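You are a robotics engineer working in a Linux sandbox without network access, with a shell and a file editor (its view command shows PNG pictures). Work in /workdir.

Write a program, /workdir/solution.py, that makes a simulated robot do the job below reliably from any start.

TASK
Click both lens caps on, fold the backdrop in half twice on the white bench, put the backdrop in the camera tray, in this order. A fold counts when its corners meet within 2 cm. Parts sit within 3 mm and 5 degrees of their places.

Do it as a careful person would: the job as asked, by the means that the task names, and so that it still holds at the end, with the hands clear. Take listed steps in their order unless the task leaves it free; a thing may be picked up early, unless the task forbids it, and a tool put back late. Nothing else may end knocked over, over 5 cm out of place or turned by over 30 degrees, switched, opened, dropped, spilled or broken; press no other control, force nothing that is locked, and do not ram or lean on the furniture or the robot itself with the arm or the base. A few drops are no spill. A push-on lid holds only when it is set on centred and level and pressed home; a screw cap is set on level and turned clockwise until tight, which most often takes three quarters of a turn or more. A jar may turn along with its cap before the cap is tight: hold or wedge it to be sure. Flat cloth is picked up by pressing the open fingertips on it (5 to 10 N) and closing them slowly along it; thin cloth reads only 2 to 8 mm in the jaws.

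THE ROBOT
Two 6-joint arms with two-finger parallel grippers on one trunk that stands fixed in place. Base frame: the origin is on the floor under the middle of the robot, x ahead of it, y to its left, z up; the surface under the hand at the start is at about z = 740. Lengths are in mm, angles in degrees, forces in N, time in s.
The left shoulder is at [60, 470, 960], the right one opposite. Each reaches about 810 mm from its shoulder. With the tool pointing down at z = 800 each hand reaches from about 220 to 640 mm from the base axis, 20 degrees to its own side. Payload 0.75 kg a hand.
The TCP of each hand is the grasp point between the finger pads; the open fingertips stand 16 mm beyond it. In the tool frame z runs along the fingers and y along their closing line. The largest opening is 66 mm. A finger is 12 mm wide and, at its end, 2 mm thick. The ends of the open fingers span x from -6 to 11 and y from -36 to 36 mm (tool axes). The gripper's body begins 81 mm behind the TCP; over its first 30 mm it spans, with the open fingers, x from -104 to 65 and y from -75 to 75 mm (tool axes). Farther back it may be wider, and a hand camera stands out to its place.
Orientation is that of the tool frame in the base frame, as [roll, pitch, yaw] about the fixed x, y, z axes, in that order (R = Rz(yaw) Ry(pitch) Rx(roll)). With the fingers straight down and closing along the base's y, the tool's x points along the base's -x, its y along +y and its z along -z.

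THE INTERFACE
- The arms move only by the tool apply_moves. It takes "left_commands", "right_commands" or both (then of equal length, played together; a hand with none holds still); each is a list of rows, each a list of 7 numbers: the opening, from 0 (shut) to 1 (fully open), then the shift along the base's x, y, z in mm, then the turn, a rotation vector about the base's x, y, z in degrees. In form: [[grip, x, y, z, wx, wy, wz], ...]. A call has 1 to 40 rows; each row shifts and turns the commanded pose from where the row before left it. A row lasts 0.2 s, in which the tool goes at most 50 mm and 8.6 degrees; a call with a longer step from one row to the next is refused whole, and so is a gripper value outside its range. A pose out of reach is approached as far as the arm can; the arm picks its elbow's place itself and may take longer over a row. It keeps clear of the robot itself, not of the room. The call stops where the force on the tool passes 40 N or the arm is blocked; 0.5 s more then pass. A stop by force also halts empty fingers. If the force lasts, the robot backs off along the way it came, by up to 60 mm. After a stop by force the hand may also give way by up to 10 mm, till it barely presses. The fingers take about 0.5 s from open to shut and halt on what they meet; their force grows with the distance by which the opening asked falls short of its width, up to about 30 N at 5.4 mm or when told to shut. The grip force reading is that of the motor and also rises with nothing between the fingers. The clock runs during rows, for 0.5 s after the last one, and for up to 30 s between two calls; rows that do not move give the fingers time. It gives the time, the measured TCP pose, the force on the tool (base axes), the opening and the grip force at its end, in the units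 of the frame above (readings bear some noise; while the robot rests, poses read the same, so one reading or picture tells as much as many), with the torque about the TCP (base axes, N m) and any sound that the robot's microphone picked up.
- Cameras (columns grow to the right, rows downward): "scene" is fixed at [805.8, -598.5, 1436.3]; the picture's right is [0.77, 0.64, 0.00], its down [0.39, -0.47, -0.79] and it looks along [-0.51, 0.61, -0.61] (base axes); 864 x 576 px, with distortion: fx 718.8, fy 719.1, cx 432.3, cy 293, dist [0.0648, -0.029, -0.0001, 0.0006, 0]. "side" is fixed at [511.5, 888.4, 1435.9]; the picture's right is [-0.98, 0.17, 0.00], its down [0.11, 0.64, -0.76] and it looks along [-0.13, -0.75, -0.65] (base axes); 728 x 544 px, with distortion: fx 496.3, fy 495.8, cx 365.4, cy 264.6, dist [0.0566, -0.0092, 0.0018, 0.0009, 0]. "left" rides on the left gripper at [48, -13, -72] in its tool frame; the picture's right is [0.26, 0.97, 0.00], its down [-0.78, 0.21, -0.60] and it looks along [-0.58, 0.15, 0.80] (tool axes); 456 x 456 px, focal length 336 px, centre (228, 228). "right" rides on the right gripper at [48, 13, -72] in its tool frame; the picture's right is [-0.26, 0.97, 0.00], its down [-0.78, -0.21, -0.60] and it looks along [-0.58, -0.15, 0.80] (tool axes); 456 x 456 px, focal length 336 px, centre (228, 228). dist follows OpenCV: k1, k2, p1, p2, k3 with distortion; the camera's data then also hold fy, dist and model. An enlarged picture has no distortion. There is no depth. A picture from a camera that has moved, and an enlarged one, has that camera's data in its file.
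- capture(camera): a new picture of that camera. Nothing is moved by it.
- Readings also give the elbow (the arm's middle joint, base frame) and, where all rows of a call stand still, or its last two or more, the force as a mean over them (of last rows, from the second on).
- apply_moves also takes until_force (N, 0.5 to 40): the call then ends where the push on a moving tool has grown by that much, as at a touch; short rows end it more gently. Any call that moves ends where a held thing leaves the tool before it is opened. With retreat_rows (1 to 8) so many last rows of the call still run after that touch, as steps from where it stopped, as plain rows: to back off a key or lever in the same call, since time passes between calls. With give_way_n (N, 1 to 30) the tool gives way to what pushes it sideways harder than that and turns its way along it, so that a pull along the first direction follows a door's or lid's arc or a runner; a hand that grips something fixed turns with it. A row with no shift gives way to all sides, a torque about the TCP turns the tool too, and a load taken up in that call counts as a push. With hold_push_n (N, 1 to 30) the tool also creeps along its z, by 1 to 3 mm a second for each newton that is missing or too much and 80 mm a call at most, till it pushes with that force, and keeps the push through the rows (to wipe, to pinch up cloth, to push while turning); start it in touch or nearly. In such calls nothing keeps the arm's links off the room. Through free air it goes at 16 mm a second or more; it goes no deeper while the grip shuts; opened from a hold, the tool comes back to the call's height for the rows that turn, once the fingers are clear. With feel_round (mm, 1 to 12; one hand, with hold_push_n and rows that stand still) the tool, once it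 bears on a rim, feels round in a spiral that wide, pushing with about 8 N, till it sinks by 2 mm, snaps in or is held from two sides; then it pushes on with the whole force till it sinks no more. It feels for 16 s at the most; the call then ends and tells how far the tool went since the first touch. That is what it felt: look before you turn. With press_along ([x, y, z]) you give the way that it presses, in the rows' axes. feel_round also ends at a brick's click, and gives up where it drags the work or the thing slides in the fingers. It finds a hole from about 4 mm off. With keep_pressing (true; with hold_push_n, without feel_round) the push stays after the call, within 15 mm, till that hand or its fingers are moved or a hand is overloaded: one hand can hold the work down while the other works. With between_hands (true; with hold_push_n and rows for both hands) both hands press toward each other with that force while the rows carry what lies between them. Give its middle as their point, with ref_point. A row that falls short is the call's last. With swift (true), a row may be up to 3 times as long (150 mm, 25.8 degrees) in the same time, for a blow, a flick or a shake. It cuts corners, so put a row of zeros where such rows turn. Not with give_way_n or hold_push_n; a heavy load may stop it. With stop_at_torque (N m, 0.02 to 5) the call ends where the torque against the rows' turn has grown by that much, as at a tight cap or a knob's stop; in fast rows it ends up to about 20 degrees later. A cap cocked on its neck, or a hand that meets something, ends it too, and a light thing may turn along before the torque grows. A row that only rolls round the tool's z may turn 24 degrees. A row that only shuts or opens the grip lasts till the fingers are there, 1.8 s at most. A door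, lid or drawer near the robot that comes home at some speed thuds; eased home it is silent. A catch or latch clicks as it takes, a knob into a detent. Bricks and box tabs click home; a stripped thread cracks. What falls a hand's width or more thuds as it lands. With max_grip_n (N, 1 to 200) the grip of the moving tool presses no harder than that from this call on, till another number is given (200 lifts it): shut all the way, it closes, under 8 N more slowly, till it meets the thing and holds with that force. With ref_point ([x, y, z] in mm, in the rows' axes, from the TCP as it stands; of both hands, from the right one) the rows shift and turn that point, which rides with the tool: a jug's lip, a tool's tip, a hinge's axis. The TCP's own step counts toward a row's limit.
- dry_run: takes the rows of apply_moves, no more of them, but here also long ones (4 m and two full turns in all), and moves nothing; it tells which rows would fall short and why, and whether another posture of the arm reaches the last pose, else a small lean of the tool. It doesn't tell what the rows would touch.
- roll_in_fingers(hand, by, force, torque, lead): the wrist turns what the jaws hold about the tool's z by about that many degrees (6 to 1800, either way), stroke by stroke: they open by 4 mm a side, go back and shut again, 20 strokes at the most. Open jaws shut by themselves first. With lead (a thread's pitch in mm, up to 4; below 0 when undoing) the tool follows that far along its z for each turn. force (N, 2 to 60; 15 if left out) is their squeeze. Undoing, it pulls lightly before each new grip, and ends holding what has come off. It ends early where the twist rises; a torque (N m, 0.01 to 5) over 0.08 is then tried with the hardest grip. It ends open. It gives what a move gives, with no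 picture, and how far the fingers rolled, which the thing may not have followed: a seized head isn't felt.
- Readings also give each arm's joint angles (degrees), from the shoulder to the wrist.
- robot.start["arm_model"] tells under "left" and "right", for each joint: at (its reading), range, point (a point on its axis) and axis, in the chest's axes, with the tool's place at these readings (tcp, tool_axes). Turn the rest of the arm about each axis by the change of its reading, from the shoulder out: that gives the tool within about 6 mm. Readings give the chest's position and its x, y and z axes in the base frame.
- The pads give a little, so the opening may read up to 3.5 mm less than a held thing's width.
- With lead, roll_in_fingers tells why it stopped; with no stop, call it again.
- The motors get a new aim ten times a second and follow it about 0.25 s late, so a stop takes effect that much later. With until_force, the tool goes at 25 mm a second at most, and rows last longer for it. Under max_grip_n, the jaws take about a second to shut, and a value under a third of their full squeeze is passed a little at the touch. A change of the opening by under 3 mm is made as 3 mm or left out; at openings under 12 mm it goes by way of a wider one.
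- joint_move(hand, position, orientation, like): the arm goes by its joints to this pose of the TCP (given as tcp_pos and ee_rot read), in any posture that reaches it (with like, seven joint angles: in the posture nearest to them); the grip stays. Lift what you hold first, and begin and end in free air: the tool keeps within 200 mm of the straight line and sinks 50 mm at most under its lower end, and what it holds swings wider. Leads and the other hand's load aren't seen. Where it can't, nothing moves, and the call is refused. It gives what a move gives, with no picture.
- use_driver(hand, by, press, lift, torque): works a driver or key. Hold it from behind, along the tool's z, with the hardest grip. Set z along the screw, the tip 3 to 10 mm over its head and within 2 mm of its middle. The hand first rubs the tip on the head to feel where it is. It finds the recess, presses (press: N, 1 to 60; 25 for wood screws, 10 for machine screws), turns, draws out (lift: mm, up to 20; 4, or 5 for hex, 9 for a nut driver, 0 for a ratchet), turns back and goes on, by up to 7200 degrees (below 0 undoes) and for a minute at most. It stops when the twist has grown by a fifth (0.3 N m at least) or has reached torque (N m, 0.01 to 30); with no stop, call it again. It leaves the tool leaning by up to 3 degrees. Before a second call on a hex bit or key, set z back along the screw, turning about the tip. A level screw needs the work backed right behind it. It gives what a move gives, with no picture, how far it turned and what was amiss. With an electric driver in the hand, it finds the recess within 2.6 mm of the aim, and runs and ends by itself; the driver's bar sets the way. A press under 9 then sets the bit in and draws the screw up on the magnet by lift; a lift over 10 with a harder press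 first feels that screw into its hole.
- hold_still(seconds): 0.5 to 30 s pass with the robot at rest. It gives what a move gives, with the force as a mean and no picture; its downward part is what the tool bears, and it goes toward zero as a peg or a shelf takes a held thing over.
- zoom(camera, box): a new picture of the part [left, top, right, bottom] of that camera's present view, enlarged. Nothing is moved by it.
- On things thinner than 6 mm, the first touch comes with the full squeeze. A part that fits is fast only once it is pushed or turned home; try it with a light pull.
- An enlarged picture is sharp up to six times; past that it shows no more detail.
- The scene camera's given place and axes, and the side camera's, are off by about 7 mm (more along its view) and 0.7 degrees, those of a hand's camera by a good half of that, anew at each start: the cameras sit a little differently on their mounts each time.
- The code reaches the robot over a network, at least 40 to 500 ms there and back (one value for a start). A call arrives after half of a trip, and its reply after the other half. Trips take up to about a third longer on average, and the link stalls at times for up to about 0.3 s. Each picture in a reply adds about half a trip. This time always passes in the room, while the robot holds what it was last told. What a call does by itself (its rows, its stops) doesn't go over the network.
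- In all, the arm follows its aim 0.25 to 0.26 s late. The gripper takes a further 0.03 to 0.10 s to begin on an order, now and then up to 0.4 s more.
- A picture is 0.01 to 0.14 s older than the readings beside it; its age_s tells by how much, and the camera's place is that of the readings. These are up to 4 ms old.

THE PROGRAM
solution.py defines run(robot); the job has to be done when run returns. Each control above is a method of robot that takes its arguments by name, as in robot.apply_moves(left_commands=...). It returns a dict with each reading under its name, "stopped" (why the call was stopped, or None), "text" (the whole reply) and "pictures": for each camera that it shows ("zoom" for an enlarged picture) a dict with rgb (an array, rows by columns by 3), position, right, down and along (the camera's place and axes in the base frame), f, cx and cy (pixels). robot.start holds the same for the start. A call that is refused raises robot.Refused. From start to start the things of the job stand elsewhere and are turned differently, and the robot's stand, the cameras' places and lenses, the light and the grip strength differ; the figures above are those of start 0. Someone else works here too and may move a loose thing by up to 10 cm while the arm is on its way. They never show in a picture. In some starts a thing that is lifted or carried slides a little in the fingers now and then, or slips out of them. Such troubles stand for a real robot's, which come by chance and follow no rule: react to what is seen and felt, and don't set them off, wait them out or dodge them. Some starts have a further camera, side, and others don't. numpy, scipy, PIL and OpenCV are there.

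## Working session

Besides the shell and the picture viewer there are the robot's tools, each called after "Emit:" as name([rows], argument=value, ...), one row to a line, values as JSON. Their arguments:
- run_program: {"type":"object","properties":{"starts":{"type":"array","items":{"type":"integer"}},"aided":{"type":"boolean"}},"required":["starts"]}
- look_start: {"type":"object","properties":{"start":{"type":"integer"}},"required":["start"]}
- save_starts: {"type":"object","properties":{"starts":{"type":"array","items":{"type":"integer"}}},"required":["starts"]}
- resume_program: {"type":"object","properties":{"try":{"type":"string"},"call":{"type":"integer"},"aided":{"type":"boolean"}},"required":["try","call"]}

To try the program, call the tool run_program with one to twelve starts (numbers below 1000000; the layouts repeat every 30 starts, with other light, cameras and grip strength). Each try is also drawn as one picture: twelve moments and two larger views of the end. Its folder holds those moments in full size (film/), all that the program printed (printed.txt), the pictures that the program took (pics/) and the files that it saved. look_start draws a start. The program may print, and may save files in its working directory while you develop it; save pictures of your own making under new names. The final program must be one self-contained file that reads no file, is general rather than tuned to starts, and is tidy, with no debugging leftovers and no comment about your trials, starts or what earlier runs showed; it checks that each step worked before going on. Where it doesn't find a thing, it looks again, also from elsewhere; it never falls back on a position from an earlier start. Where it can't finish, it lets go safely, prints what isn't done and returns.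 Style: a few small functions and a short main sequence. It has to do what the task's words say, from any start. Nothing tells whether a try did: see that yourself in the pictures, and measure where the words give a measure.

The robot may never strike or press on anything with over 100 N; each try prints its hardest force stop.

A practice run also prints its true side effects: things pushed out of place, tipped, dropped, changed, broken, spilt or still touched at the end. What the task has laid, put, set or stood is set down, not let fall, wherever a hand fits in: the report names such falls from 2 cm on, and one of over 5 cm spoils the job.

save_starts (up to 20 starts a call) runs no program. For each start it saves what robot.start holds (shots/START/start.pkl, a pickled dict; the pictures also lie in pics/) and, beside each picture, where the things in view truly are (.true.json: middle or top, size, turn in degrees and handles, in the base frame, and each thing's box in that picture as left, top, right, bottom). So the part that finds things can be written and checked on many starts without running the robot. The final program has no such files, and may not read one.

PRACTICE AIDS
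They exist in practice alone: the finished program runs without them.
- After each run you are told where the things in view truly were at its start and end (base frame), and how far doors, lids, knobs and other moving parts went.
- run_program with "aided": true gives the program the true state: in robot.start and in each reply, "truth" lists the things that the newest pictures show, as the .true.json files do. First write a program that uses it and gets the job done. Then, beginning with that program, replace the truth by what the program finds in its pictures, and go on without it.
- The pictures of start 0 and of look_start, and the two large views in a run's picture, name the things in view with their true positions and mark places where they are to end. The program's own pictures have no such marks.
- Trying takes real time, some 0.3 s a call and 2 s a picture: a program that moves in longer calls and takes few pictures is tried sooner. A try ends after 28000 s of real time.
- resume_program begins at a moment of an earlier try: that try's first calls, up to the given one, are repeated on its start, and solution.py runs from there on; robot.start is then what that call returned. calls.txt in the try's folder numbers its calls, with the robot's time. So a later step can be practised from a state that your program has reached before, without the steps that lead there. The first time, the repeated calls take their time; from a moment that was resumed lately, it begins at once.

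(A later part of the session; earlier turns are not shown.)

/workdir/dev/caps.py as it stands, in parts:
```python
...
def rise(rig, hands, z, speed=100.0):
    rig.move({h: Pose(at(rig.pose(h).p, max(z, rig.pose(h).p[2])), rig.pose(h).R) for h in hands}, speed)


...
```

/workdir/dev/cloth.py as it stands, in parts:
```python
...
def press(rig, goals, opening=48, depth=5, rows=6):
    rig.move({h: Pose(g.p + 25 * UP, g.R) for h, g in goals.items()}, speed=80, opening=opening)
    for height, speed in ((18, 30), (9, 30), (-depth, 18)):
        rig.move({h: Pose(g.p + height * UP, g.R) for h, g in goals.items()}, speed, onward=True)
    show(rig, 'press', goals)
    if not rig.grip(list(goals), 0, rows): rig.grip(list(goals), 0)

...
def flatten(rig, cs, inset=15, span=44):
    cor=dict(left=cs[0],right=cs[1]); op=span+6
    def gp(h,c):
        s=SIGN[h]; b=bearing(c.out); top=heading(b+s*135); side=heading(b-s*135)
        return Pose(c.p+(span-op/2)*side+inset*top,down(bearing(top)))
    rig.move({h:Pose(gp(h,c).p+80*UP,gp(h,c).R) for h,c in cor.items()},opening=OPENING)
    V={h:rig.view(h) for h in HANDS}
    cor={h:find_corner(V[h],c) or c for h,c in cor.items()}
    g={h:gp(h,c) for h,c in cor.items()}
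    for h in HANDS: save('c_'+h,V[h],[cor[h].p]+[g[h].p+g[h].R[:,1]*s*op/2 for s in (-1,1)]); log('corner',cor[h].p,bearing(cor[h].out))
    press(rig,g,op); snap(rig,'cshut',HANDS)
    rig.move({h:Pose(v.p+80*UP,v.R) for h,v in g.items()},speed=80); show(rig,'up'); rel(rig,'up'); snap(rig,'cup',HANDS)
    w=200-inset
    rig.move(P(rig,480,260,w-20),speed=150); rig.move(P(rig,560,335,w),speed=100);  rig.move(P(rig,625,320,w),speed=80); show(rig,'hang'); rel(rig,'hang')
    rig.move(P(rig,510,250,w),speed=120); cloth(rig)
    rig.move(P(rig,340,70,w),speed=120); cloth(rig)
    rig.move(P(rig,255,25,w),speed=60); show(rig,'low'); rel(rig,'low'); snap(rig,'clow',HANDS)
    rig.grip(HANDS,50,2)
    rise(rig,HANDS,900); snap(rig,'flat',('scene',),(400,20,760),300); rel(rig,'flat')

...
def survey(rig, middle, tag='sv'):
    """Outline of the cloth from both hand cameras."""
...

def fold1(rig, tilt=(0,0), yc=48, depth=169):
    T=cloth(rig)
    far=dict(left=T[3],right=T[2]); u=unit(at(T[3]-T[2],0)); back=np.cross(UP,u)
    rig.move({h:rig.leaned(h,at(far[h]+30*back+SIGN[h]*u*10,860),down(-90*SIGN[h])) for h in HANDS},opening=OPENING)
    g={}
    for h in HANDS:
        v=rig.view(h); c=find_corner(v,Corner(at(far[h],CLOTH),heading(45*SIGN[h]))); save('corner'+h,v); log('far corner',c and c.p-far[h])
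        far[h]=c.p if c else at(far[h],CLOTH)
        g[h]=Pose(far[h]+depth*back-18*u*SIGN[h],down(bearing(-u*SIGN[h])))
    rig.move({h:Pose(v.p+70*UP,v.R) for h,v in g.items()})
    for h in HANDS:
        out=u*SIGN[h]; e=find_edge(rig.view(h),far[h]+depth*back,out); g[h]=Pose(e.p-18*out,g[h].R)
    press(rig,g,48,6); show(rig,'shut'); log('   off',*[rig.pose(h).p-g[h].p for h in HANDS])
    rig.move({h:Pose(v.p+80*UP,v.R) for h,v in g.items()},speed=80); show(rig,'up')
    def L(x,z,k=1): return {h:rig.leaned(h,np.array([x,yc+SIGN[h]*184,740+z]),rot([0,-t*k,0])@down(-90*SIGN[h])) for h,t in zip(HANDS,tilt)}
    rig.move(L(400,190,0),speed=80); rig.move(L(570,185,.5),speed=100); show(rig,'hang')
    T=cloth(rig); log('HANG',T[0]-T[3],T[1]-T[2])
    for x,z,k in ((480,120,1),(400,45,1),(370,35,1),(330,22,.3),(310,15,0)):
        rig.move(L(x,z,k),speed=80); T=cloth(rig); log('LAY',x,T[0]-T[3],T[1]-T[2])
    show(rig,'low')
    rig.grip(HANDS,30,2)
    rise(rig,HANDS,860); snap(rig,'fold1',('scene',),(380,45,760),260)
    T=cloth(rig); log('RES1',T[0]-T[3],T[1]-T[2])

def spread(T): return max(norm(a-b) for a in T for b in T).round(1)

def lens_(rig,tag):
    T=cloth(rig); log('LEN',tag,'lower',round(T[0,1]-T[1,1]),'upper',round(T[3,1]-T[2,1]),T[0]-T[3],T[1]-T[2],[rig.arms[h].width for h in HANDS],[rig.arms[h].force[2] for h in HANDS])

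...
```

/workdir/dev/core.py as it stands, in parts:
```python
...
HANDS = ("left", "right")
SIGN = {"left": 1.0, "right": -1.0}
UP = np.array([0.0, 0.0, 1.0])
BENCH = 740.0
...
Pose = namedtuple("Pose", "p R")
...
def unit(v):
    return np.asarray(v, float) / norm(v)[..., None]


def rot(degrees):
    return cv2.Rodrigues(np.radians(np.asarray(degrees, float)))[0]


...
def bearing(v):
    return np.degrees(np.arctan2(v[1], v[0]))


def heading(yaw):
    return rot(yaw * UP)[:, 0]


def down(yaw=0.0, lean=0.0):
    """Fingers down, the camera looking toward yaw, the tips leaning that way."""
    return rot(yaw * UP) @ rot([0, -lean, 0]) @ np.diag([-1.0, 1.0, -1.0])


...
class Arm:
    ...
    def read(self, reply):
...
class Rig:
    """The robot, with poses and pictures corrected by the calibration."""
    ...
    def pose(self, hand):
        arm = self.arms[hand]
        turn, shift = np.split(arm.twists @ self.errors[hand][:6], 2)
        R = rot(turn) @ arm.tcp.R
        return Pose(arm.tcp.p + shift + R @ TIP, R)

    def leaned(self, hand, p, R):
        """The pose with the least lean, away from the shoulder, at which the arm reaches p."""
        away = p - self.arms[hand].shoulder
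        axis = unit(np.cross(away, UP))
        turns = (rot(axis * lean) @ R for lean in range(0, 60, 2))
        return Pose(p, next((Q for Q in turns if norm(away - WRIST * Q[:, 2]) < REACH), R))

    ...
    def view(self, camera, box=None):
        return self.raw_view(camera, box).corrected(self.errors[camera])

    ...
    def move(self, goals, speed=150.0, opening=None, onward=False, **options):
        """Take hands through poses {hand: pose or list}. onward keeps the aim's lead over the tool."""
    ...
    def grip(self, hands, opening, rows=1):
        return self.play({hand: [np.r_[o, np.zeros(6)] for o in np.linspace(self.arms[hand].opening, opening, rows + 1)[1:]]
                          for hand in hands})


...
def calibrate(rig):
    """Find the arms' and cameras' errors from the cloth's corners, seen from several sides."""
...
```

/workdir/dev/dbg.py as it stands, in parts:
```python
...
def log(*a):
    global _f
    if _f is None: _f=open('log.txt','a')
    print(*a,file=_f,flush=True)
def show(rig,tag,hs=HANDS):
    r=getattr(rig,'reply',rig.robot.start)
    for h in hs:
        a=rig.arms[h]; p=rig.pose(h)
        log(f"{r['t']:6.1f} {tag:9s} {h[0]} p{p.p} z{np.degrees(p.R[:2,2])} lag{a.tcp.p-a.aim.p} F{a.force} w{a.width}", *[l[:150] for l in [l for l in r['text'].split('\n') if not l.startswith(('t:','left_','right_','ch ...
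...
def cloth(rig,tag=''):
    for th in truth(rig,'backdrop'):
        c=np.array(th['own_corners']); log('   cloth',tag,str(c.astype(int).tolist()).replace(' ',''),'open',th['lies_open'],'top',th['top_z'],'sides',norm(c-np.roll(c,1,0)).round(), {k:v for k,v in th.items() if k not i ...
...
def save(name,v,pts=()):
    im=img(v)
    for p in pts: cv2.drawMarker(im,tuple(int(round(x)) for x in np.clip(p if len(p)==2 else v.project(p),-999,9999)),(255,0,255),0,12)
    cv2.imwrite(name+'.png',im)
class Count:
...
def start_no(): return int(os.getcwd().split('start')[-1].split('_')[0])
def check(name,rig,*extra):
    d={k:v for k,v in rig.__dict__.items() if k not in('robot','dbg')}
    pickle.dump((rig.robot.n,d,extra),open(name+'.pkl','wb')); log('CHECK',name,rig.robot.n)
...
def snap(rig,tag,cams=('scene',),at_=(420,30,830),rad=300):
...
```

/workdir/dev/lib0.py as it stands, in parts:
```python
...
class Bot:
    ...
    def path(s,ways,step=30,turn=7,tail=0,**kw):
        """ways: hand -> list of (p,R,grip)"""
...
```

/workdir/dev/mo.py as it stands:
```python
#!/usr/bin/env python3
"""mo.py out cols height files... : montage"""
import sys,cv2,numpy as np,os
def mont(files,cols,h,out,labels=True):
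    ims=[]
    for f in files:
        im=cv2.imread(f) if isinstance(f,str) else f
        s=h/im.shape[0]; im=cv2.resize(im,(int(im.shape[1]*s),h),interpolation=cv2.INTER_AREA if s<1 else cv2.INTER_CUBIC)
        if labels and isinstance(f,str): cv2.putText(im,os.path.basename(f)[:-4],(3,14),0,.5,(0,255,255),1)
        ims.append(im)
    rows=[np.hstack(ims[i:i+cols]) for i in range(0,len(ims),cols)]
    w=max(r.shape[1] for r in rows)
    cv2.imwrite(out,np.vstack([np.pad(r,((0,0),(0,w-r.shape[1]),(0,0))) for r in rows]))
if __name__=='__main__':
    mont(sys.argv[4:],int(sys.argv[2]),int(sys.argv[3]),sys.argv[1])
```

Emit:
run_program(starts=[2,4,7,10,13,17], aided=true)

```text
start 2: the program ran to its end; ended at 140 s after 87 calls; force stops 0; side effects: none; picture: runs/018_start2/film.png
truly, at the start (base frame, mm): lens cap middle [368.0, -241.0, 747.0], turned -97.0 degrees; lens cap middle [296.0, -319.0, 747.0], turned -55.0 degrees; backdrop middle [495.0, 29.0, 751.0], its own corners [[350.0, 154.0, 741.0], [403.0, -125.0, 741.0], [639.0, -96.0, 741.0], [592.0, 188.0, 741.0]], 53% lying open; white bench top [595.0, 470.0, 740.0], turned -90.0 degrees; backdrop tray top [465.0, 405.0, 744.0], turned -90.0 degrees; camera tray middle [465.0, 405.0, 757.0], turned -90.0 degrees
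truly, at the end (base frame, mm): lens cap middle [368.0, -241.0, 747.0], turned -97.0 degrees; lens cap middle [296.0, -319.0, 747.0], turned -55.0 degrees; backdrop middle [370.0, 62.0, 745.0], its own corners [[475.0, 132.0, 741.0], [476.0, 128.0, 746.0], [459.0, 157.0, 741.0], [440.0, 143.0, 741.0]], 29% lying open; white bench top [595.0, 470.0, 740.0], turned -90.0 degrees; backdrop tray top [465.0, 405.0, 744.0], turned -90.0 degrees; camera tray middle [465.0, 405.0, 757.0], turned -90.0 degrees; test slug middle [395.0, 640.0, 752.0], turned -90.0 degrees

start 4: the program ran to its end; ended at 140 s after 88 calls; force stops 0; side effects: none; picture: runs/018_start4/film.png
truly, at the start (base frame, mm): lens cap middle [350.0, -252.0, 747.0], turned -69.0 degrees; lens cap middle [290.0, -349.0, 747.0], turned -94.0 degrees; backdrop middle [495.0, 29.0, 751.0], its own corners [[350.0, 154.0, 741.0], [403.0, -125.0, 741.0], [639.0, -96.0, 741.0], [592.0, 188.0, 741.0]], 53% lying open; white bench top [595.0, 470.0, 740.0], turned -90.0 degrees; backdrop tray top [465.0, 405.0, 744.0], turned -90.0 degrees; camera tray middle [465.0, 405.0, 757.0], turned -90.0 degrees
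truly, at the end (base frame, mm): lens cap middle [350.0, -252.0, 747.0], turned -69.0 degrees; lens cap middle [290.0, -349.0, 747.0], turned -94.0 degrees; backdrop middle [418.0, 24.0, 749.0], its own corners [[267.0, 3.0, 745.0], [335.0, 17.0, 741.0], [334.0, 103.0, 741.0], [331.0, 134.0, 741.0]], 33% lying open; white bench top [595.0, 470.0, 740.0], turned -90.0 degrees; backdrop tray top [465.0, 405.0, 744.0], turned -90.0 degrees; camera tray middle [465.0, 405.0, 757.0], turned -90.0 degrees; test slug middle [395.0, 640.0, 752.0], turned -90.0 degrees; stack tube middle [525.0, 610.0, 790.0], turned -90.0 degrees

start 7: the program ran to its end; ended at 162 s after 87 calls; force stops 0; side effects: none; picture: runs/018_start7/film.png
truly, at the start (base frame, mm): lens cap middle [380.0, -228.0, 747.0], turned -55.0 degrees; lens cap middle [288.0, -302.0, 747.0], turned -90.0 degrees; backdrop middle [495.0, 29.0, 751.0], its own corners [[350.0, 154.0, 741.0], [403.0, -125.0, 741.0], [639.0, -96.0, 741.0], [592.0, 188.0, 741.0]], 53% lying open; white bench top [595.0, 470.0, 740.0], turned -90.0 degrees; backdrop tray top [465.0, 405.0, 744.0], turned -90.0 degrees; camera tray middle [465.0, 405.0, 757.0], turned -90.0 degrees
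truly, at the end (base frame, mm): lens cap middle [380.0, -228.0, 747.0], turned -55.0 degrees; lens cap middle [288.0, -302.0, 747.0], turned -90.0 degrees; backdrop middle [376.0, 56.0, 747.0], its own corners [[479.0, 141.0, 741.0], [477.0, 108.0, 748.0], [473.0, 126.0, 749.0], [447.0, 138.0, 741.0]], 28% lying open; white bench top [595.0, 470.0, 740.0], turned -90.0 degrees; backdrop tray top [465.0, 405.0, 744.0], turned -90.0 degrees; camera tray middle [465.0, 405.0, 757.0], turned -90.0 degrees; test slug middle [395.0, 640.0, 752.0], turned -90.0 degrees

start 10: the program ran to its end; ended at 164 s after 87 calls; force stops 0; side effects: none; picture: runs/018_start10/film.png
truly, at the start (base frame, mm): lens cap middle [332.0, -256.0, 747.0], turned -95.0 degrees; lens cap middle [372.0, -370.0, 747.0], turned -89.0 degrees; backdrop middle [495.0, 29.0, 751.0], its own corners [[350.0, 154.0, 741.0], [403.0, -125.0, 741.0], [639.0, -96.0, 741.0], [592.0, 188.0, 741.0]], 53% lying open; white bench top [595.0, 470.0, 740.0], turned -90.0 degrees; backdrop tray top [465.0, 405.0, 744.0], turned -90.0 degrees
truly, at the end (base frame, mm): lens cap middle [332.0, -256.0, 747.0], turned -95.0 degrees; lens cap middle [372.0, -370.0, 747.0], turned -89.0 degrees; backdrop middle [396.0, 7.0, 750.0], its own corners [[282.0, -3.0, 741.0], [337.0, 32.0, 741.0], [362.0, 40.0, 741.0], [300.0, 37.0, 741.0]], 26% lying open; white bench top [595.0, 470.0, 740.0], turned -90.0 degrees; backdrop tray top [465.0, 405.0, 744.0], turned -90.0 degrees; camera tray middle [465.0, 405.0, 757.0], turned -90.0 degrees; test slug middle [395.0, 640.0, 752.0], turned -90.0 degrees

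start 13: the program ran to its end; ended at 155 s after 94 calls; force stops 0; side effects: none; picture: runs/018_start13/film.png
truly, at the start (base frame, mm): lens cap middle [357.0, -236.0, 747.0], turned -69.0 degrees; lens cap middle [336.0, -313.0, 747.0], turned -108.0 degrees; backdrop middle [495.0, 29.0, 751.0], its own corners [[350.0, 154.0, 741.0], [403.0, -125.0, 741.0], [639.0, -96.0, 741.0], [592.0, 188.0, 741.0]], 53% lying open; white bench top [595.0, 470.0, 740.0], turned -90.0 degrees; backdrop tray top [465.0, 405.0, 744.0], turned -90.0 degrees; camera tray middle [465.0, 405.0, 757.0], turned -90.0 degrees
truly, at the end (base frame, mm): lens cap middle [357.0, -236.0, 747.0], turned -69.0 degrees; lens cap middle [336.0, -313.0, 747.0], turned -108.0 degrees; backdrop middle [358.0, 45.0, 747.0], its own corners [[468.0, 101.0, 741.0], [452.0, 105.0, 744.0], [460.0, 130.0, 741.0], [433.0, 122.0, 741.0]], 27% lying open; white bench top [595.0, 470.0, 740.0], turned -90.0 degrees; backdrop tray top [465.0, 405.0, 744.0], turned -90.0 degrees; camera tray middle [465.0, 405.0, 757.0], turned -90.0 degrees; test slug middle [395.0, 640.0, 752.0], turned -90.0 degrees

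start 17: the program ran to its end; ended at 154 s after 87 calls; force stops 0; side effects: none; picture: runs/018_start17/film.png
truly, at the start (base frame, mm): lens cap middle [319.0, -245.0, 747.0], turned -89.0 degrees; lens cap middle [333.0, -362.0, 747.0], turned -90.0 degrees; backdrop middle [495.0, 29.0, 751.0], its own corners [[350.0, 154.0, 741.0], [403.0, -125.0, 741.0], [639.0, -96.0, 741.0], [592.0, 188.0, 741.0]], 53% lying open; white bench top [595.0, 470.0, 740.0], turned -90.0 degrees; backdrop tray top [465.0, 405.0, 744.0], turned -90.0 degrees; camera tray middle [465.0, 405.0, 757.0], turned -90.0 degrees
truly, at the end (base frame, mm): lens cap middle [319.0, -245.0, 747.0], turned -89.0 degrees; lens cap middle [333.0, -362.0, 747.0], turned -90.0 degrees; backdrop middle [407.0, 37.0, 750.0], its own corners [[281.0, 17.0, 741.0], [341.0, -2.0, 747.0], [330.0, 151.0, 741.0], [331.0, 149.0, 744.0]], 31% lying open; white bench top [595.0, 470.0, 740.0], turned -90.0 degrees; backdrop tray top [465.0, 405.0, 744.0], turned -90.0 degrees; camera tray middle [465.0, 405.0, 757.0], turned -90.0 degrees; test slug middle [395.0, 640.0, 752.0], turned -90.0 degrees; stack tube middle [525.0, 610.0, 790.0], turned -90.0 degrees
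```

```bash
cd /workdir/runs; for s in 2 4 7 10 13 17; do echo == $s; head -1 018_start$s/log.txt; grep -E "^(HANG|LAY (370|310)|RES|LEN|LOW2)|reach|stopped" 018_start$s/log.txt | cut -c1-150; done;  python3 ../dev/mo.py /tmp/m.png 6 330 018_start{2,4,7,10,13,17}/s*hang2b*.png 018_start{2,4,7,10,13,17}/s*fold2*.png
```

```text
== 2
((45, 45), [(66, 6, 6)], -1)
HANG [-15.  13.   2.] [-9. 16. -8.]
LAY 370 [-12.  12.  -1.] [ 0. 16.  2.]
LAY 310 [-6. 12. -3.] [ 2. 15.  2.]
RES1 [-7. 12. -3.] [ 2. 15.  2.]
LEN before lower 396 upper 399 [-7. 12. -3.] [ 2. 15.  2.] [65.9, 65.9] [np.float64(0.6), np.float64(1.1)]
LEN shut 66 6 6 lower 344 upper 333 [-7. 15. -2.] [-5.  4. -2.] [3.8, 3.8] [np.float64(12.6), np.float64(13.4)]
LEN up lower 315 upper 291 [-9. 14. -3.] [-12. -10.  -2.] [3.5, 3.5] [np.float64(-5.3), np.float64(-4.7)]
HANG2 58.0 [[-14.0, -7.0, -15.0], [13.0, -8.0, -4.0], [29.0, 12.0, 16.0], [-27.0, 3.0, 4.0]]
LOW2 38.4 [[13.0, -8.0, -1.0], [13.0, -12.0, 4.0], [-4.0, 17.0, -1.0], [-22.0, 3.0, -1.0]]
RES2 39.3 [[12.0, -8.0, -1.0], [14.0, -12.0, 4.0], [-4.0, 17.0, -1.0], [-22.0, 3.0, -1.0]]
== 4
((45, 20), [(66, 6, 1)], 1)
HANG [-3. 10.  2.] [-24.  17.   4.]
LAY 370 [-11.   9.   0.] [-5. 13. -1.]
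LAY 310 [-5.  9. -2.] [-2. 12. -1.]
RES1 [-6.  9. -2.] [-2. 12. -1.]
LEN before lower 397 upper 400 [-6.  9. -2.] [-2. 12. -1.] [66.0, 66.0] [np.float64(0.2), np.float64(1.8)]
LEN shut 66 6 1 lower 348 upper 343 [-7. 13. -2.] [ 0.  8. -3.] [11.5, 11.0] [np.float64(13.9), np.float64(13.3)]
LEN up lower 328 upper 322 [-8. 12. -2.] [-3.  6. -3.] [10.5, 3.8] [np.float64(-5.6), np.float64(-5.4)]
HANG2 126.9 [[-5.0, -34.0, -18.0], [29.0, -52.0, -10.0], [-4.0, 26.0, 4.0], [-20.0, 60.0, 24.0]]
LOW2 138.2 [[-46.0, -57.0, 1.0], [18.0, -49.0, 2.0], [16.0, 38.0, -1.0], [12.0, 68.0, -1.0]]
RES2 145.9 [[-50.0, -61.0, 3.0], [18.0, -47.0, -1.0], [17.0, 39.0, -1.0], [14.0, 70.0, -1.0]]
== 7
((45, 0), [(66, 14, 3)], -1)
HANG [-9. 10.  1.] [-9. 16.  3.]
LAY 370 [-7. 10. -2.] [-5. 15. -1.]
LAY 310 [-4. 10. -2.] [-5. 15. -1.]
RES1 [-4. 10. -2.] [-4. 16. -1.]
LEN before lower 393 upper 399 [-4. 10. -2.] [-4. 16. -1.] [66.0, 66.0] [np.float64(-0.1), np.float64(1.7)]
LEN shut 66 14 3 lower 344 upper 342 [-6. 11. -3.] [-4.  9. -5.] [8.0, 3.9] [np.float64(15.8), np.float64(17.3)]
LEN up lower 302 upper 290 [-7. 11. -3.] [-12.  -1.  -6.] [3.7, 3.2] [np.float64(-5.5), np.float64(-5.8)]
HANG2 49.7 [[-10.0, 8.0, -12.0], [11.0, -23.0, -2.0], [13.0, -3.0, 0.0], [-15.0, 17.0, 12.0]]
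LOW2 44.1 [[11.0, 13.0, -4.0], [7.0, -21.0, 5.0], [3.0, -2.0, 4.0], [-22.0, 11.0, -4.0]]
RES2 43.0 [[10.0, 13.0, -4.0], [8.0, -20.0, 3.0], [4.0, -2.0, 4.0], [-22.0, 10.0, -4.0]]
== 10
((30, 30), [(66, 0, 3)], 1)
HANG [-8. 12.  1.] [-1. 20.  3.]
LAY 370 [-6. 12. -3.] [-6. 18.  0.]
LAY 310 [-5. 13. -3.] [-6. 18.  1.]
RES1 [-5. 12. -3.] [-5. 17.  1.]
LEN before lower 392 upper 397 [-5. 12. -3.] [-5. 17.  1.] [66.0, 66.0] [np.float64(0.1), np.float64(1.5)]
LEN shut 66 0 3 lower 384 upper 392 [-8. 11. -3.] [-2. 19. -1.] [0.0, 4.0] [np.float64(2.6), np.float64(6.2)]
LEN up lower 356 upper 363 [-8. 11. -3.] [-4. 18. -1.] [0.0, 4.0] [np.float64(-5.6), np.float64(-5.9)]
HANG2 63.5 [[-12.0, -37.0, -1.0], [7.0, 16.0, 4.0], [23.0, 16.0, -1.0], [-19.0, 5.0, -1.0]]
LOW2 82.3 [[-21.0, -39.0, 0.0], [13.0, 10.0, -4.0], [38.0, 18.0, -6.0], [-29.0, 10.0, 10.0]]
RES2 90.8 [[-38.0, -30.0, 0.0], [17.0, 6.0, 0.0], [42.0, 14.0, 0.0], [-20.0, 10.0, 0.0]]
== 13
((55, 30), [(66, 6, 3), (66, 6, 3)], -1)
HANG [-19.  12.  -2.] [-20.  14.  -5.]
LAY 370 [-2. 11.  1.] [-1. 11.  1.]
LAY 310 [-2. 10.  2.] [ 0. 11.  1.]
RES1 [-3. 10.  1.] [ 0. 12.  1.]
LEN before lower 397 upper 399 [-3. 10.  1.] [ 0. 12.  1.] [65.9, 65.9] [np.float64(-0.6), np.float64(1.6)]
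LEN shut 66 6 3 lower 349 upper 335 [-7. 21.  1.] [-3.  7. -1.] [10.6, 4.1] [np.float64(10.7), np.float64(12.0)]
LEN opened lower 380 upper 367 [-7. 20.  2.] [-3.  7. -1.] [65.9, 65.1] [np.float64(0.5), np.float64(10.7)]
LEN free lower 379 upper 366 [-7. 20.  2.] [-3.  7. -1.] [65.9, 65.7] [np.float64(-5.3), np.float64(-5.7)]
LEN shut 66 6 3 lower 334 upper 312 [-10.  29.   3.] [-4.  7. -2.] [7.7, 3.6] [np.float64(9.0), np.float64(11.3)]
LEN up lower 288 upper 265 [-14.  28.   4.] [-6.  5. -2.] [4.2, 3.5] [np.float64(-5.8), np.float64(-5.0)]
HANG2 38.8 [[-10.0, -11.0, -21.0], [2.0, -3.0, 9.0], [16.0, 5.0, 3.0], [-7.0, 8.0, 8.0]]
LOW2 41.7 [[15.0, -14.0, -1.0], [-1.0, -10.0, 2.0], [7.0, 16.0, -1.0], [-21.0, 8.0, -1.0]]
RES2 40.8 [[15.0, -14.0, -1.0], [-1.0, -10.0, 2.0], [7.0, 16.0, -1.0], [-20.0, 8.0, -1.0]]
== 17
((45, 20), [(66, 20, 1)], 1)
HANG [-10.   9.   0.] [-9. 27. 13.]
LAY 370 [-6. 12. -2.] [-18.  24.   2.]
LAY 310 [-4. 11. -2.] [-17.  23.   2.]
RES1 [-5. 11. -2.] [-17.  24.   2.]
LEN before lower 383 upper 396 [-5. 11. -2.] [-17.  24.   2.] [66.1, 66.1] [np.float64(0.3), np.float64(2.2)]
LEN shut 66 20 1 lower 332 upper 345 [-4. 12. -2.] [-14.  25.   1.] [10.3, 3.4] [np.float64(20.4), np.float64(21.8)]
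LEN up lower 317 upper 320 [-8. 15. -2.] [-21.  18.   1.] [9.1, 3.4] [np.float64(-4.8), np.float64(-5.5)]
HANG2 163.5 [[0.0, -38.0, -20.0], [31.0, -85.0, -9.0], [-13.0, 56.0, 4.0], [-18.0, 67.0, 26.0]]
LOW2 153.4 [[-39.0, -62.0, -2.0], [20.0, -80.0, 4.0], [10.0, 72.0, -2.0], [10.0, 70.0, 1.0]]
RES2 153.5 [[-40.0, -62.0, -2.0], [20.0, -81.0, 4.0], [9.0, 72.0, -2.0], [10.0, 70.0, 1.0]]
```

View /tmp/m.png

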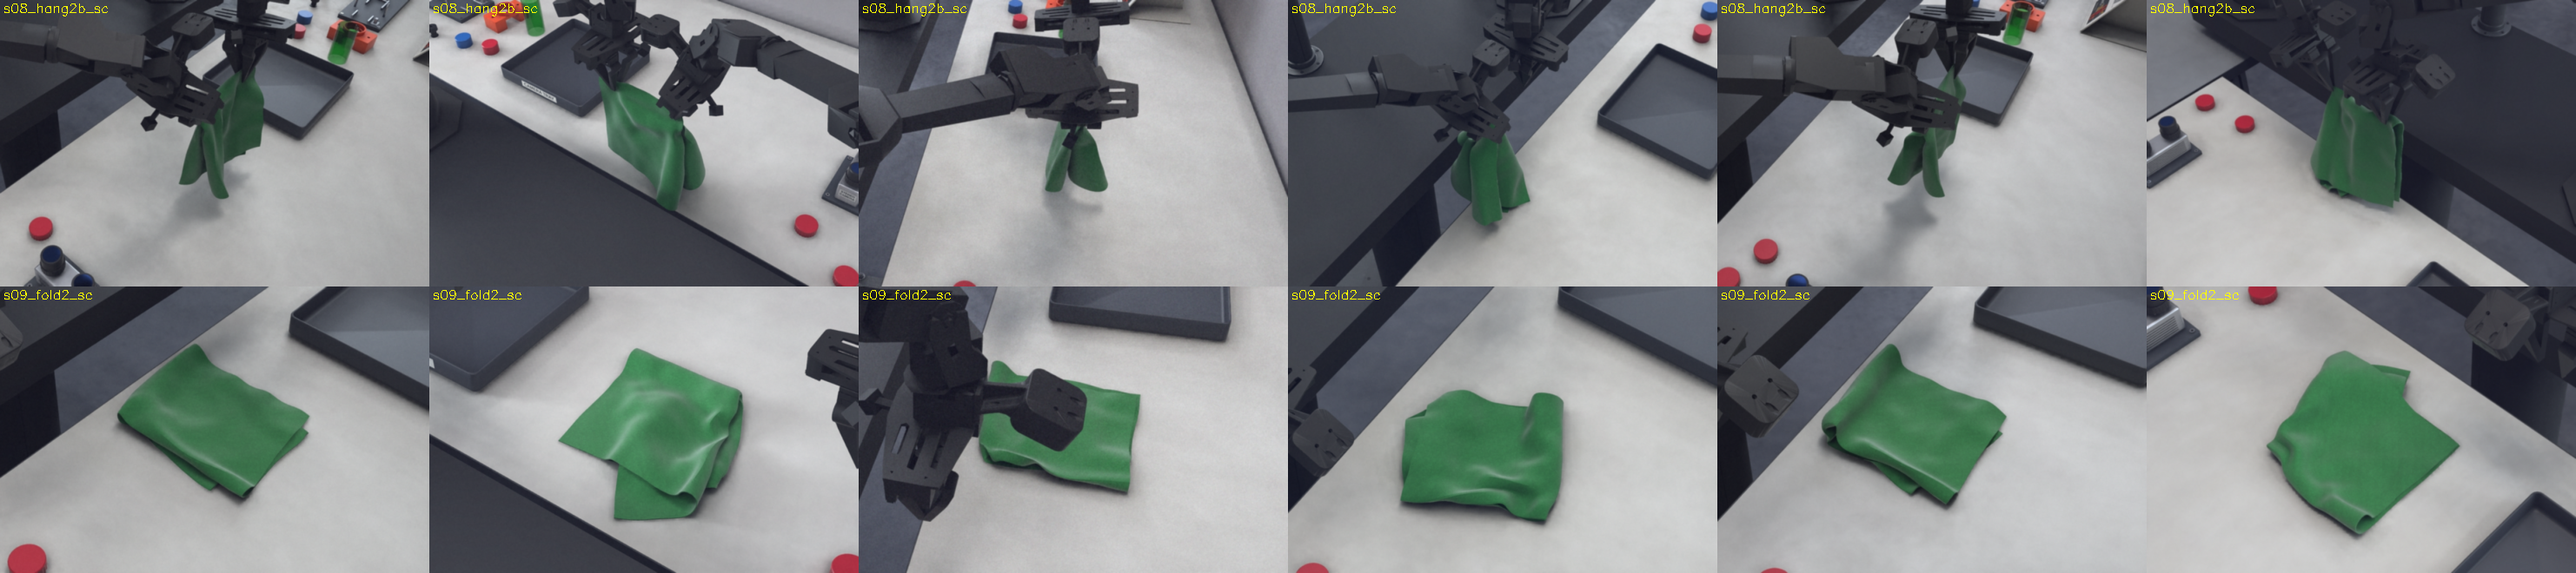

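```bash
cd /workdir
python3 - <<'E'
s=open('dev/cloth.py').read()
s=s.replace("def fold1(rig, tilt=(0,0), yc=48, depth=169):","def fold1(rig, tilt=(55,30), yc=58, depth=169, turn=-22):")
a=s.index("    def L(x,z,k=1)"); b=s.index("    show(rig,'low')\n    rig.grip(HANDS,30,2)\n    rise(rig,HANDS,860); snap(rig,'fold1'")
s=s[:a]+'''    def L(x,z,k=1,turn=turn):
        R=rot(turn*UP); return {h:rig.leaned(h,np.array([x,yc,740+z])+R@[0,SIGN[h]*184,0],R@rot([0,-t*k,0])@down(-90*SIGN[h])) for h,t in zip(HANDS,tilt)}
    rig.move(L(420,190,0,0),speed=80); rig.move(L(615,185,.7),speed=100); show(rig,'hang')
    T=cloth(rig); log('HANG',T[0]-T[3],T[1]-T[2])
    for x,z,k in ((530,120,1),(445,45,1),(415,35,1),(385,15,0)):
        rig.move(L(x,z,k),speed=80); T=cloth(rig); log('LAY',x,(T[0]-T[3])@rot(turn*UP),(T[1]-T[2])@rot(turn*UP))
'''+s[b:]
s=s.replace("log('RES1',T[0]-T[3],T[1]-T[2])","log('RES1',(T[0]-T[3])@rot(turn*UP),(T[1]-T[2])@rot(turn*UP))")
a=s.index("def lens_(")
s=s[:a]+'''def pairs(rig,tag):
    T=cloth(rig); log('PAIR',tag,'c0-c3',T[0]-T[3],'c1-c2',T[1]-T[2],'held-tip',(T[1]+T[2])/2-rig.pose('right').p,'free',(T[0]+T[3])/2,[rig.arms[h].width for h in HANDS]); return T

def fold2(rig, height=30, ahead=45, op=62, inset=(16,10), y0=45, opening=50, rows=2):
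    cs=survey(rig,np.array([440,35,740.]))
    u=unit(cs[0].p+cs[3].p-cs[1].p-cs[2].p); v=np.cross(u,UP); log('strip',bearing(v))
    g=dict(left=Pose(cs[1].p+(50-op/2)*u+inset[0]*v,down(bearing(v),27)),right=Pose(cs[2].p+(56-op/2)*u-inset[1]*v,down(bearing(v),-5)))
    rig.move({h:Pose(g[h].p+60*UP,g[h].R) for h in HANDS}); show(rig,'pre'); pairs(rig,'before')
    for h in HANDS: save('e_'+h,rig.view(h),[g[h].p+g[h].R[:,1]*s*op/2 for s in (-1,1)])
    press(rig,g,op,6); pairs(rig,'shut'); log('   off',*[rig.pose(h).p-g[h].p for h in HANDS])
    mid=(g['left'].p+g['right'].p)/2; w=(g['right'].p-g['left'].p)@v/2
    def Q(x,y,z,yaw=-90):
        return {h:rig.leaned(h,np.array([x,y,BENCH+z])-SIGN[h]*w*heading(yaw),down(yaw,lean)) for h,lean in zip(HANDS,(27,-5))}
    b=bearing(v); c=mid+60*u
    rig.move(Q(*(mid+10*u)[:2],80,b),speed=80); pairs(rig,'up'); snap(rig,'up2',('scene',),(420,0,800),260)
    rig.move(Q(*(mid+110*u)[:2],380,b),speed=120); pairs(rig,'hang'); show(rig,'hang')
    rig.move({h:[Q(400,y0,380,(b-90)/2)[h],Q(300,y0,375)[h]] for h in HANDS},speed=80); rig.grip(HANDS,0,3); pairs(rig,'turned'); show(rig,'turned'); snap(rig,'hang2',('scene',),(300,y0,930),300)
    rig.move(Q(330,y0,310),speed=80); pairs(rig,'touch')
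    rig.move(Q(530,y0,150),speed=100); T=pairs(rig,'laid'); show(rig,'laid'); snap(rig,'laid',('scene','right'),(420,y0,800),220)
    f=(T[0]+T[3])/2; y1=f[1]+w+inset[1]
    rig.move({h:[Q(f[0]+200,y1,135)[h],Q(f[0]+110,y1,70)[h]] for h in HANDS},speed=80); T=pairs(rig,'back'); snap(rig,'back',('scene','right'),(400,y0,780),200)
    for d in (25,0):
        f=(T[0]+T[3])/2; y1=f[1]+w+inset[1]
        rig.move(Q(f[0]+ahead+d,y1,height+d*.6),speed=40,onward=True); T=pairs(rig,'near'); show(rig,'near',['right'])
    snap(rig,'low',('scene','right'),(400,y0,780),200); tip=rig.pose('right').p
    rig.grip(HANDS,opening,rows); pairs(rig,'open')
    rise(rig,HANDS,880); rig.move({h:Pose(np.array([300,SIGN[h]*260,950.]),down()) for h in HANDS}); snap(rig,'fold2',('scene',),(400,y0,750),180)
    T=cloth(rig); log('RES2',spread(T),(T-T.mean(0)).round().tolist(),'from tip',(T[1]+T[2])/2-tip)
'''
open('dev/cloth.py','w').write(s)
E
cat > solution.py <<'E'
import sys; sys.path.insert(0,'/workdir/dev')
from dbg import *
from cloth import *
VAR={2:(30,45),4:(40,50),7:(22,40),10:(50,55)}
def run(robot):
    var=VAR[start_no()]; log(var)
    rig=Rig(Count(robot)); cs=calibrate(rig)
    flatten(rig,cs,9); check('flat',rig)
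    fold1(rig); check('fold1',rig)
    fold2(rig,*var); check('fold2',rig)
E
```

```text
(no output)
```

Emit:
run_program(starts=[2,4,7,10], aided=true)

```text
start 2: the program ran to its end; ended at 128 s after 96 calls; force stops 0; side effects: none; picture: runs/019_start2/film.png
truly, at the start (base frame, mm): lens cap middle [368.0, -241.0, 747.0], turned -97.0 degrees; lens cap middle [296.0, -319.0, 747.0], turned -55.0 degrees; backdrop middle [495.0, 29.0, 751.0], its own corners [[350.0, 154.0, 741.0], [403.0, -125.0, 741.0], [639.0, -96.0, 741.0], [592.0, 188.0, 741.0]], 53% lying open; white bench top [595.0, 470.0, 740.0], turned -90.0 degrees; backdrop tray top [465.0, 405.0, 744.0], turned -90.0 degrees; camera tray middle [465.0, 405.0, 757.0], turned -90.0 degrees
truly, at the end (base frame, mm): lens cap middle [368.0, -241.0, 747.0], turned -97.0 degrees; lens cap middle [296.0, -319.0, 747.0], turned -55.0 degrees; backdrop middle [427.0, 41.0, 757.0], its own corners [[390.0, 6.0, 742.0], [391.0, 40.0, 779.0], [535.0, -55.0, 741.0], [451.0, -13.0, 741.0]], 25% lying open; white bench top [595.0, 470.0, 740.0], turned -90.0 degrees; backdrop tray top [465.0, 405.0, 744.0], turned -90.0 degrees; camera tray middle [465.0, 405.0, 757.0], turned -90.0 degrees

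start 4: the program ran to its end; ended at 152 s after 96 calls; force stops 0; side effects: none; picture: runs/019_start4/film.png
truly, at the start (base frame, mm): lens cap middle [350.0, -252.0, 747.0], turned -69.0 degrees; lens cap middle [290.0, -349.0, 747.0], turned -94.0 degrees; backdrop middle [495.0, 29.0, 751.0], its own corners [[350.0, 154.0, 741.0], [403.0, -125.0, 741.0], [639.0, -96.0, 741.0], [592.0, 188.0, 741.0]], 53% lying open; white bench top [595.0, 470.0, 740.0], turned -90.0 degrees; backdrop tray top [465.0, 405.0, 744.0], turned -90.0 degrees; camera tray middle [465.0, 405.0, 757.0], turned -90.0 degrees
truly, at the end (base frame, mm): lens cap middle [350.0, -252.0, 747.0], turned -69.0 degrees; lens cap middle [290.0, -349.0, 747.0], turned -94.0 degrees; backdrop middle [544.0, 43.0, 746.0], its own corners [[672.0, 218.0, 741.0], [514.0, -141.0, 744.0], [532.0, -156.0, 751.0], [669.0, 206.0, 743.0]], 38% lying open; white bench top [595.0, 470.0, 740.0], turned -90.0 degrees; backdrop tray top [465.0, 405.0, 744.0], turned -90.0 degrees; camera tray middle [465.0, 405.0, 757.0], turned -90.0 degrees; test slug middle [395.0, 640.0, 752.0], turned -90.0 degrees

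start 7: the program ran to its end; ended at 148 s after 98 calls; force stops 1, the hardest at 40 N; side effects: none; picture: runs/019_start7/film.png
truly, at the start (base frame, mm): lens cap middle [380.0, -228.0, 747.0], turned -55.0 degrees; lens cap middle [288.0, -302.0, 747.0], turned -90.0 degrees; backdrop middle [495.0, 29.0, 751.0], its own corners [[350.0, 154.0, 741.0], [403.0, -125.0, 741.0], [639.0, -96.0, 741.0], [592.0, 188.0, 741.0]], 53% lying open; white bench top [595.0, 470.0, 740.0], turned -90.0 degrees; backdrop tray top [465.0, 405.0, 744.0], turned -90.0 degrees; camera tray middle [465.0, 405.0, 757.0], turned -90.0 degrees
truly, at the end (base frame, mm): lens cap middle [374.0, -248.0, 747.0], turned -41.0 degrees; lens cap middle [288.0, -302.0, 747.0], turned -90.0 degrees; backdrop middle [459.0, 17.0, 743.0], its own corners [[598.0, 187.0, 741.0], [446.0, -152.0, 741.0], [467.0, -194.0, 741.0], [597.0, 177.0, 744.0]], 53% lying open; white bench top [595.0, 470.0, 740.0], turned -90.0 degrees; backdrop tray top [465.0, 405.0, 744.0], turned -90.0 degrees; camera tray middle [465.0, 405.0, 757.0], turned -90.0 degrees; test slug middle [395.0, 640.0, 752.0], turned -90.0 degrees; stack tube middle [525.0, 610.0, 790.0], turned -90.0 degrees

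start 10: the program ran to its end; ended at 164 s after 96 calls; force stops 0; side effects: none; picture: runs/019_start10/film.png
truly, at the start (base frame, mm): lens cap middle [332.0, -256.0, 747.0], turned -95.0 degrees; lens cap middle [372.0, -370.0, 747.0], turned -89.0 degrees; backdrop middle [495.0, 29.0, 751.0], its own corners [[350.0, 154.0, 741.0], [403.0, -125.0, 741.0], [639.0, -96.0, 741.0], [592.0, 188.0, 741.0]], 53% lying open; white bench top [595.0, 470.0, 740.0], turned -90.0 degrees; backdrop tray top [465.0, 405.0, 744.0], turned -90.0 degrees
truly, at the end (base frame, mm): lens cap middle [332.0, -256.0, 747.0], turned -95.0 degrees; lens cap middle [372.0, -370.0, 747.0], turned -89.0 degrees; backdrop middle [402.0, 71.0, 760.0], its own corners [[359.0, 53.0, 743.0], [369.0, 37.0, 782.0], [521.0, 49.0, 750.0], [421.0, 59.0, 741.0]], 21% lying open; white bench top [595.0, 470.0, 740.0], turned -90.0 degrees; backdrop tray top [465.0, 405.0, 744.0], turned -90.0 degrees; camera tray middle [465.0, 405.0, 757.0], turned -90.0 degrees; test slug middle [395.0, 640.0, 752.0], turned -90.0 degrees
```

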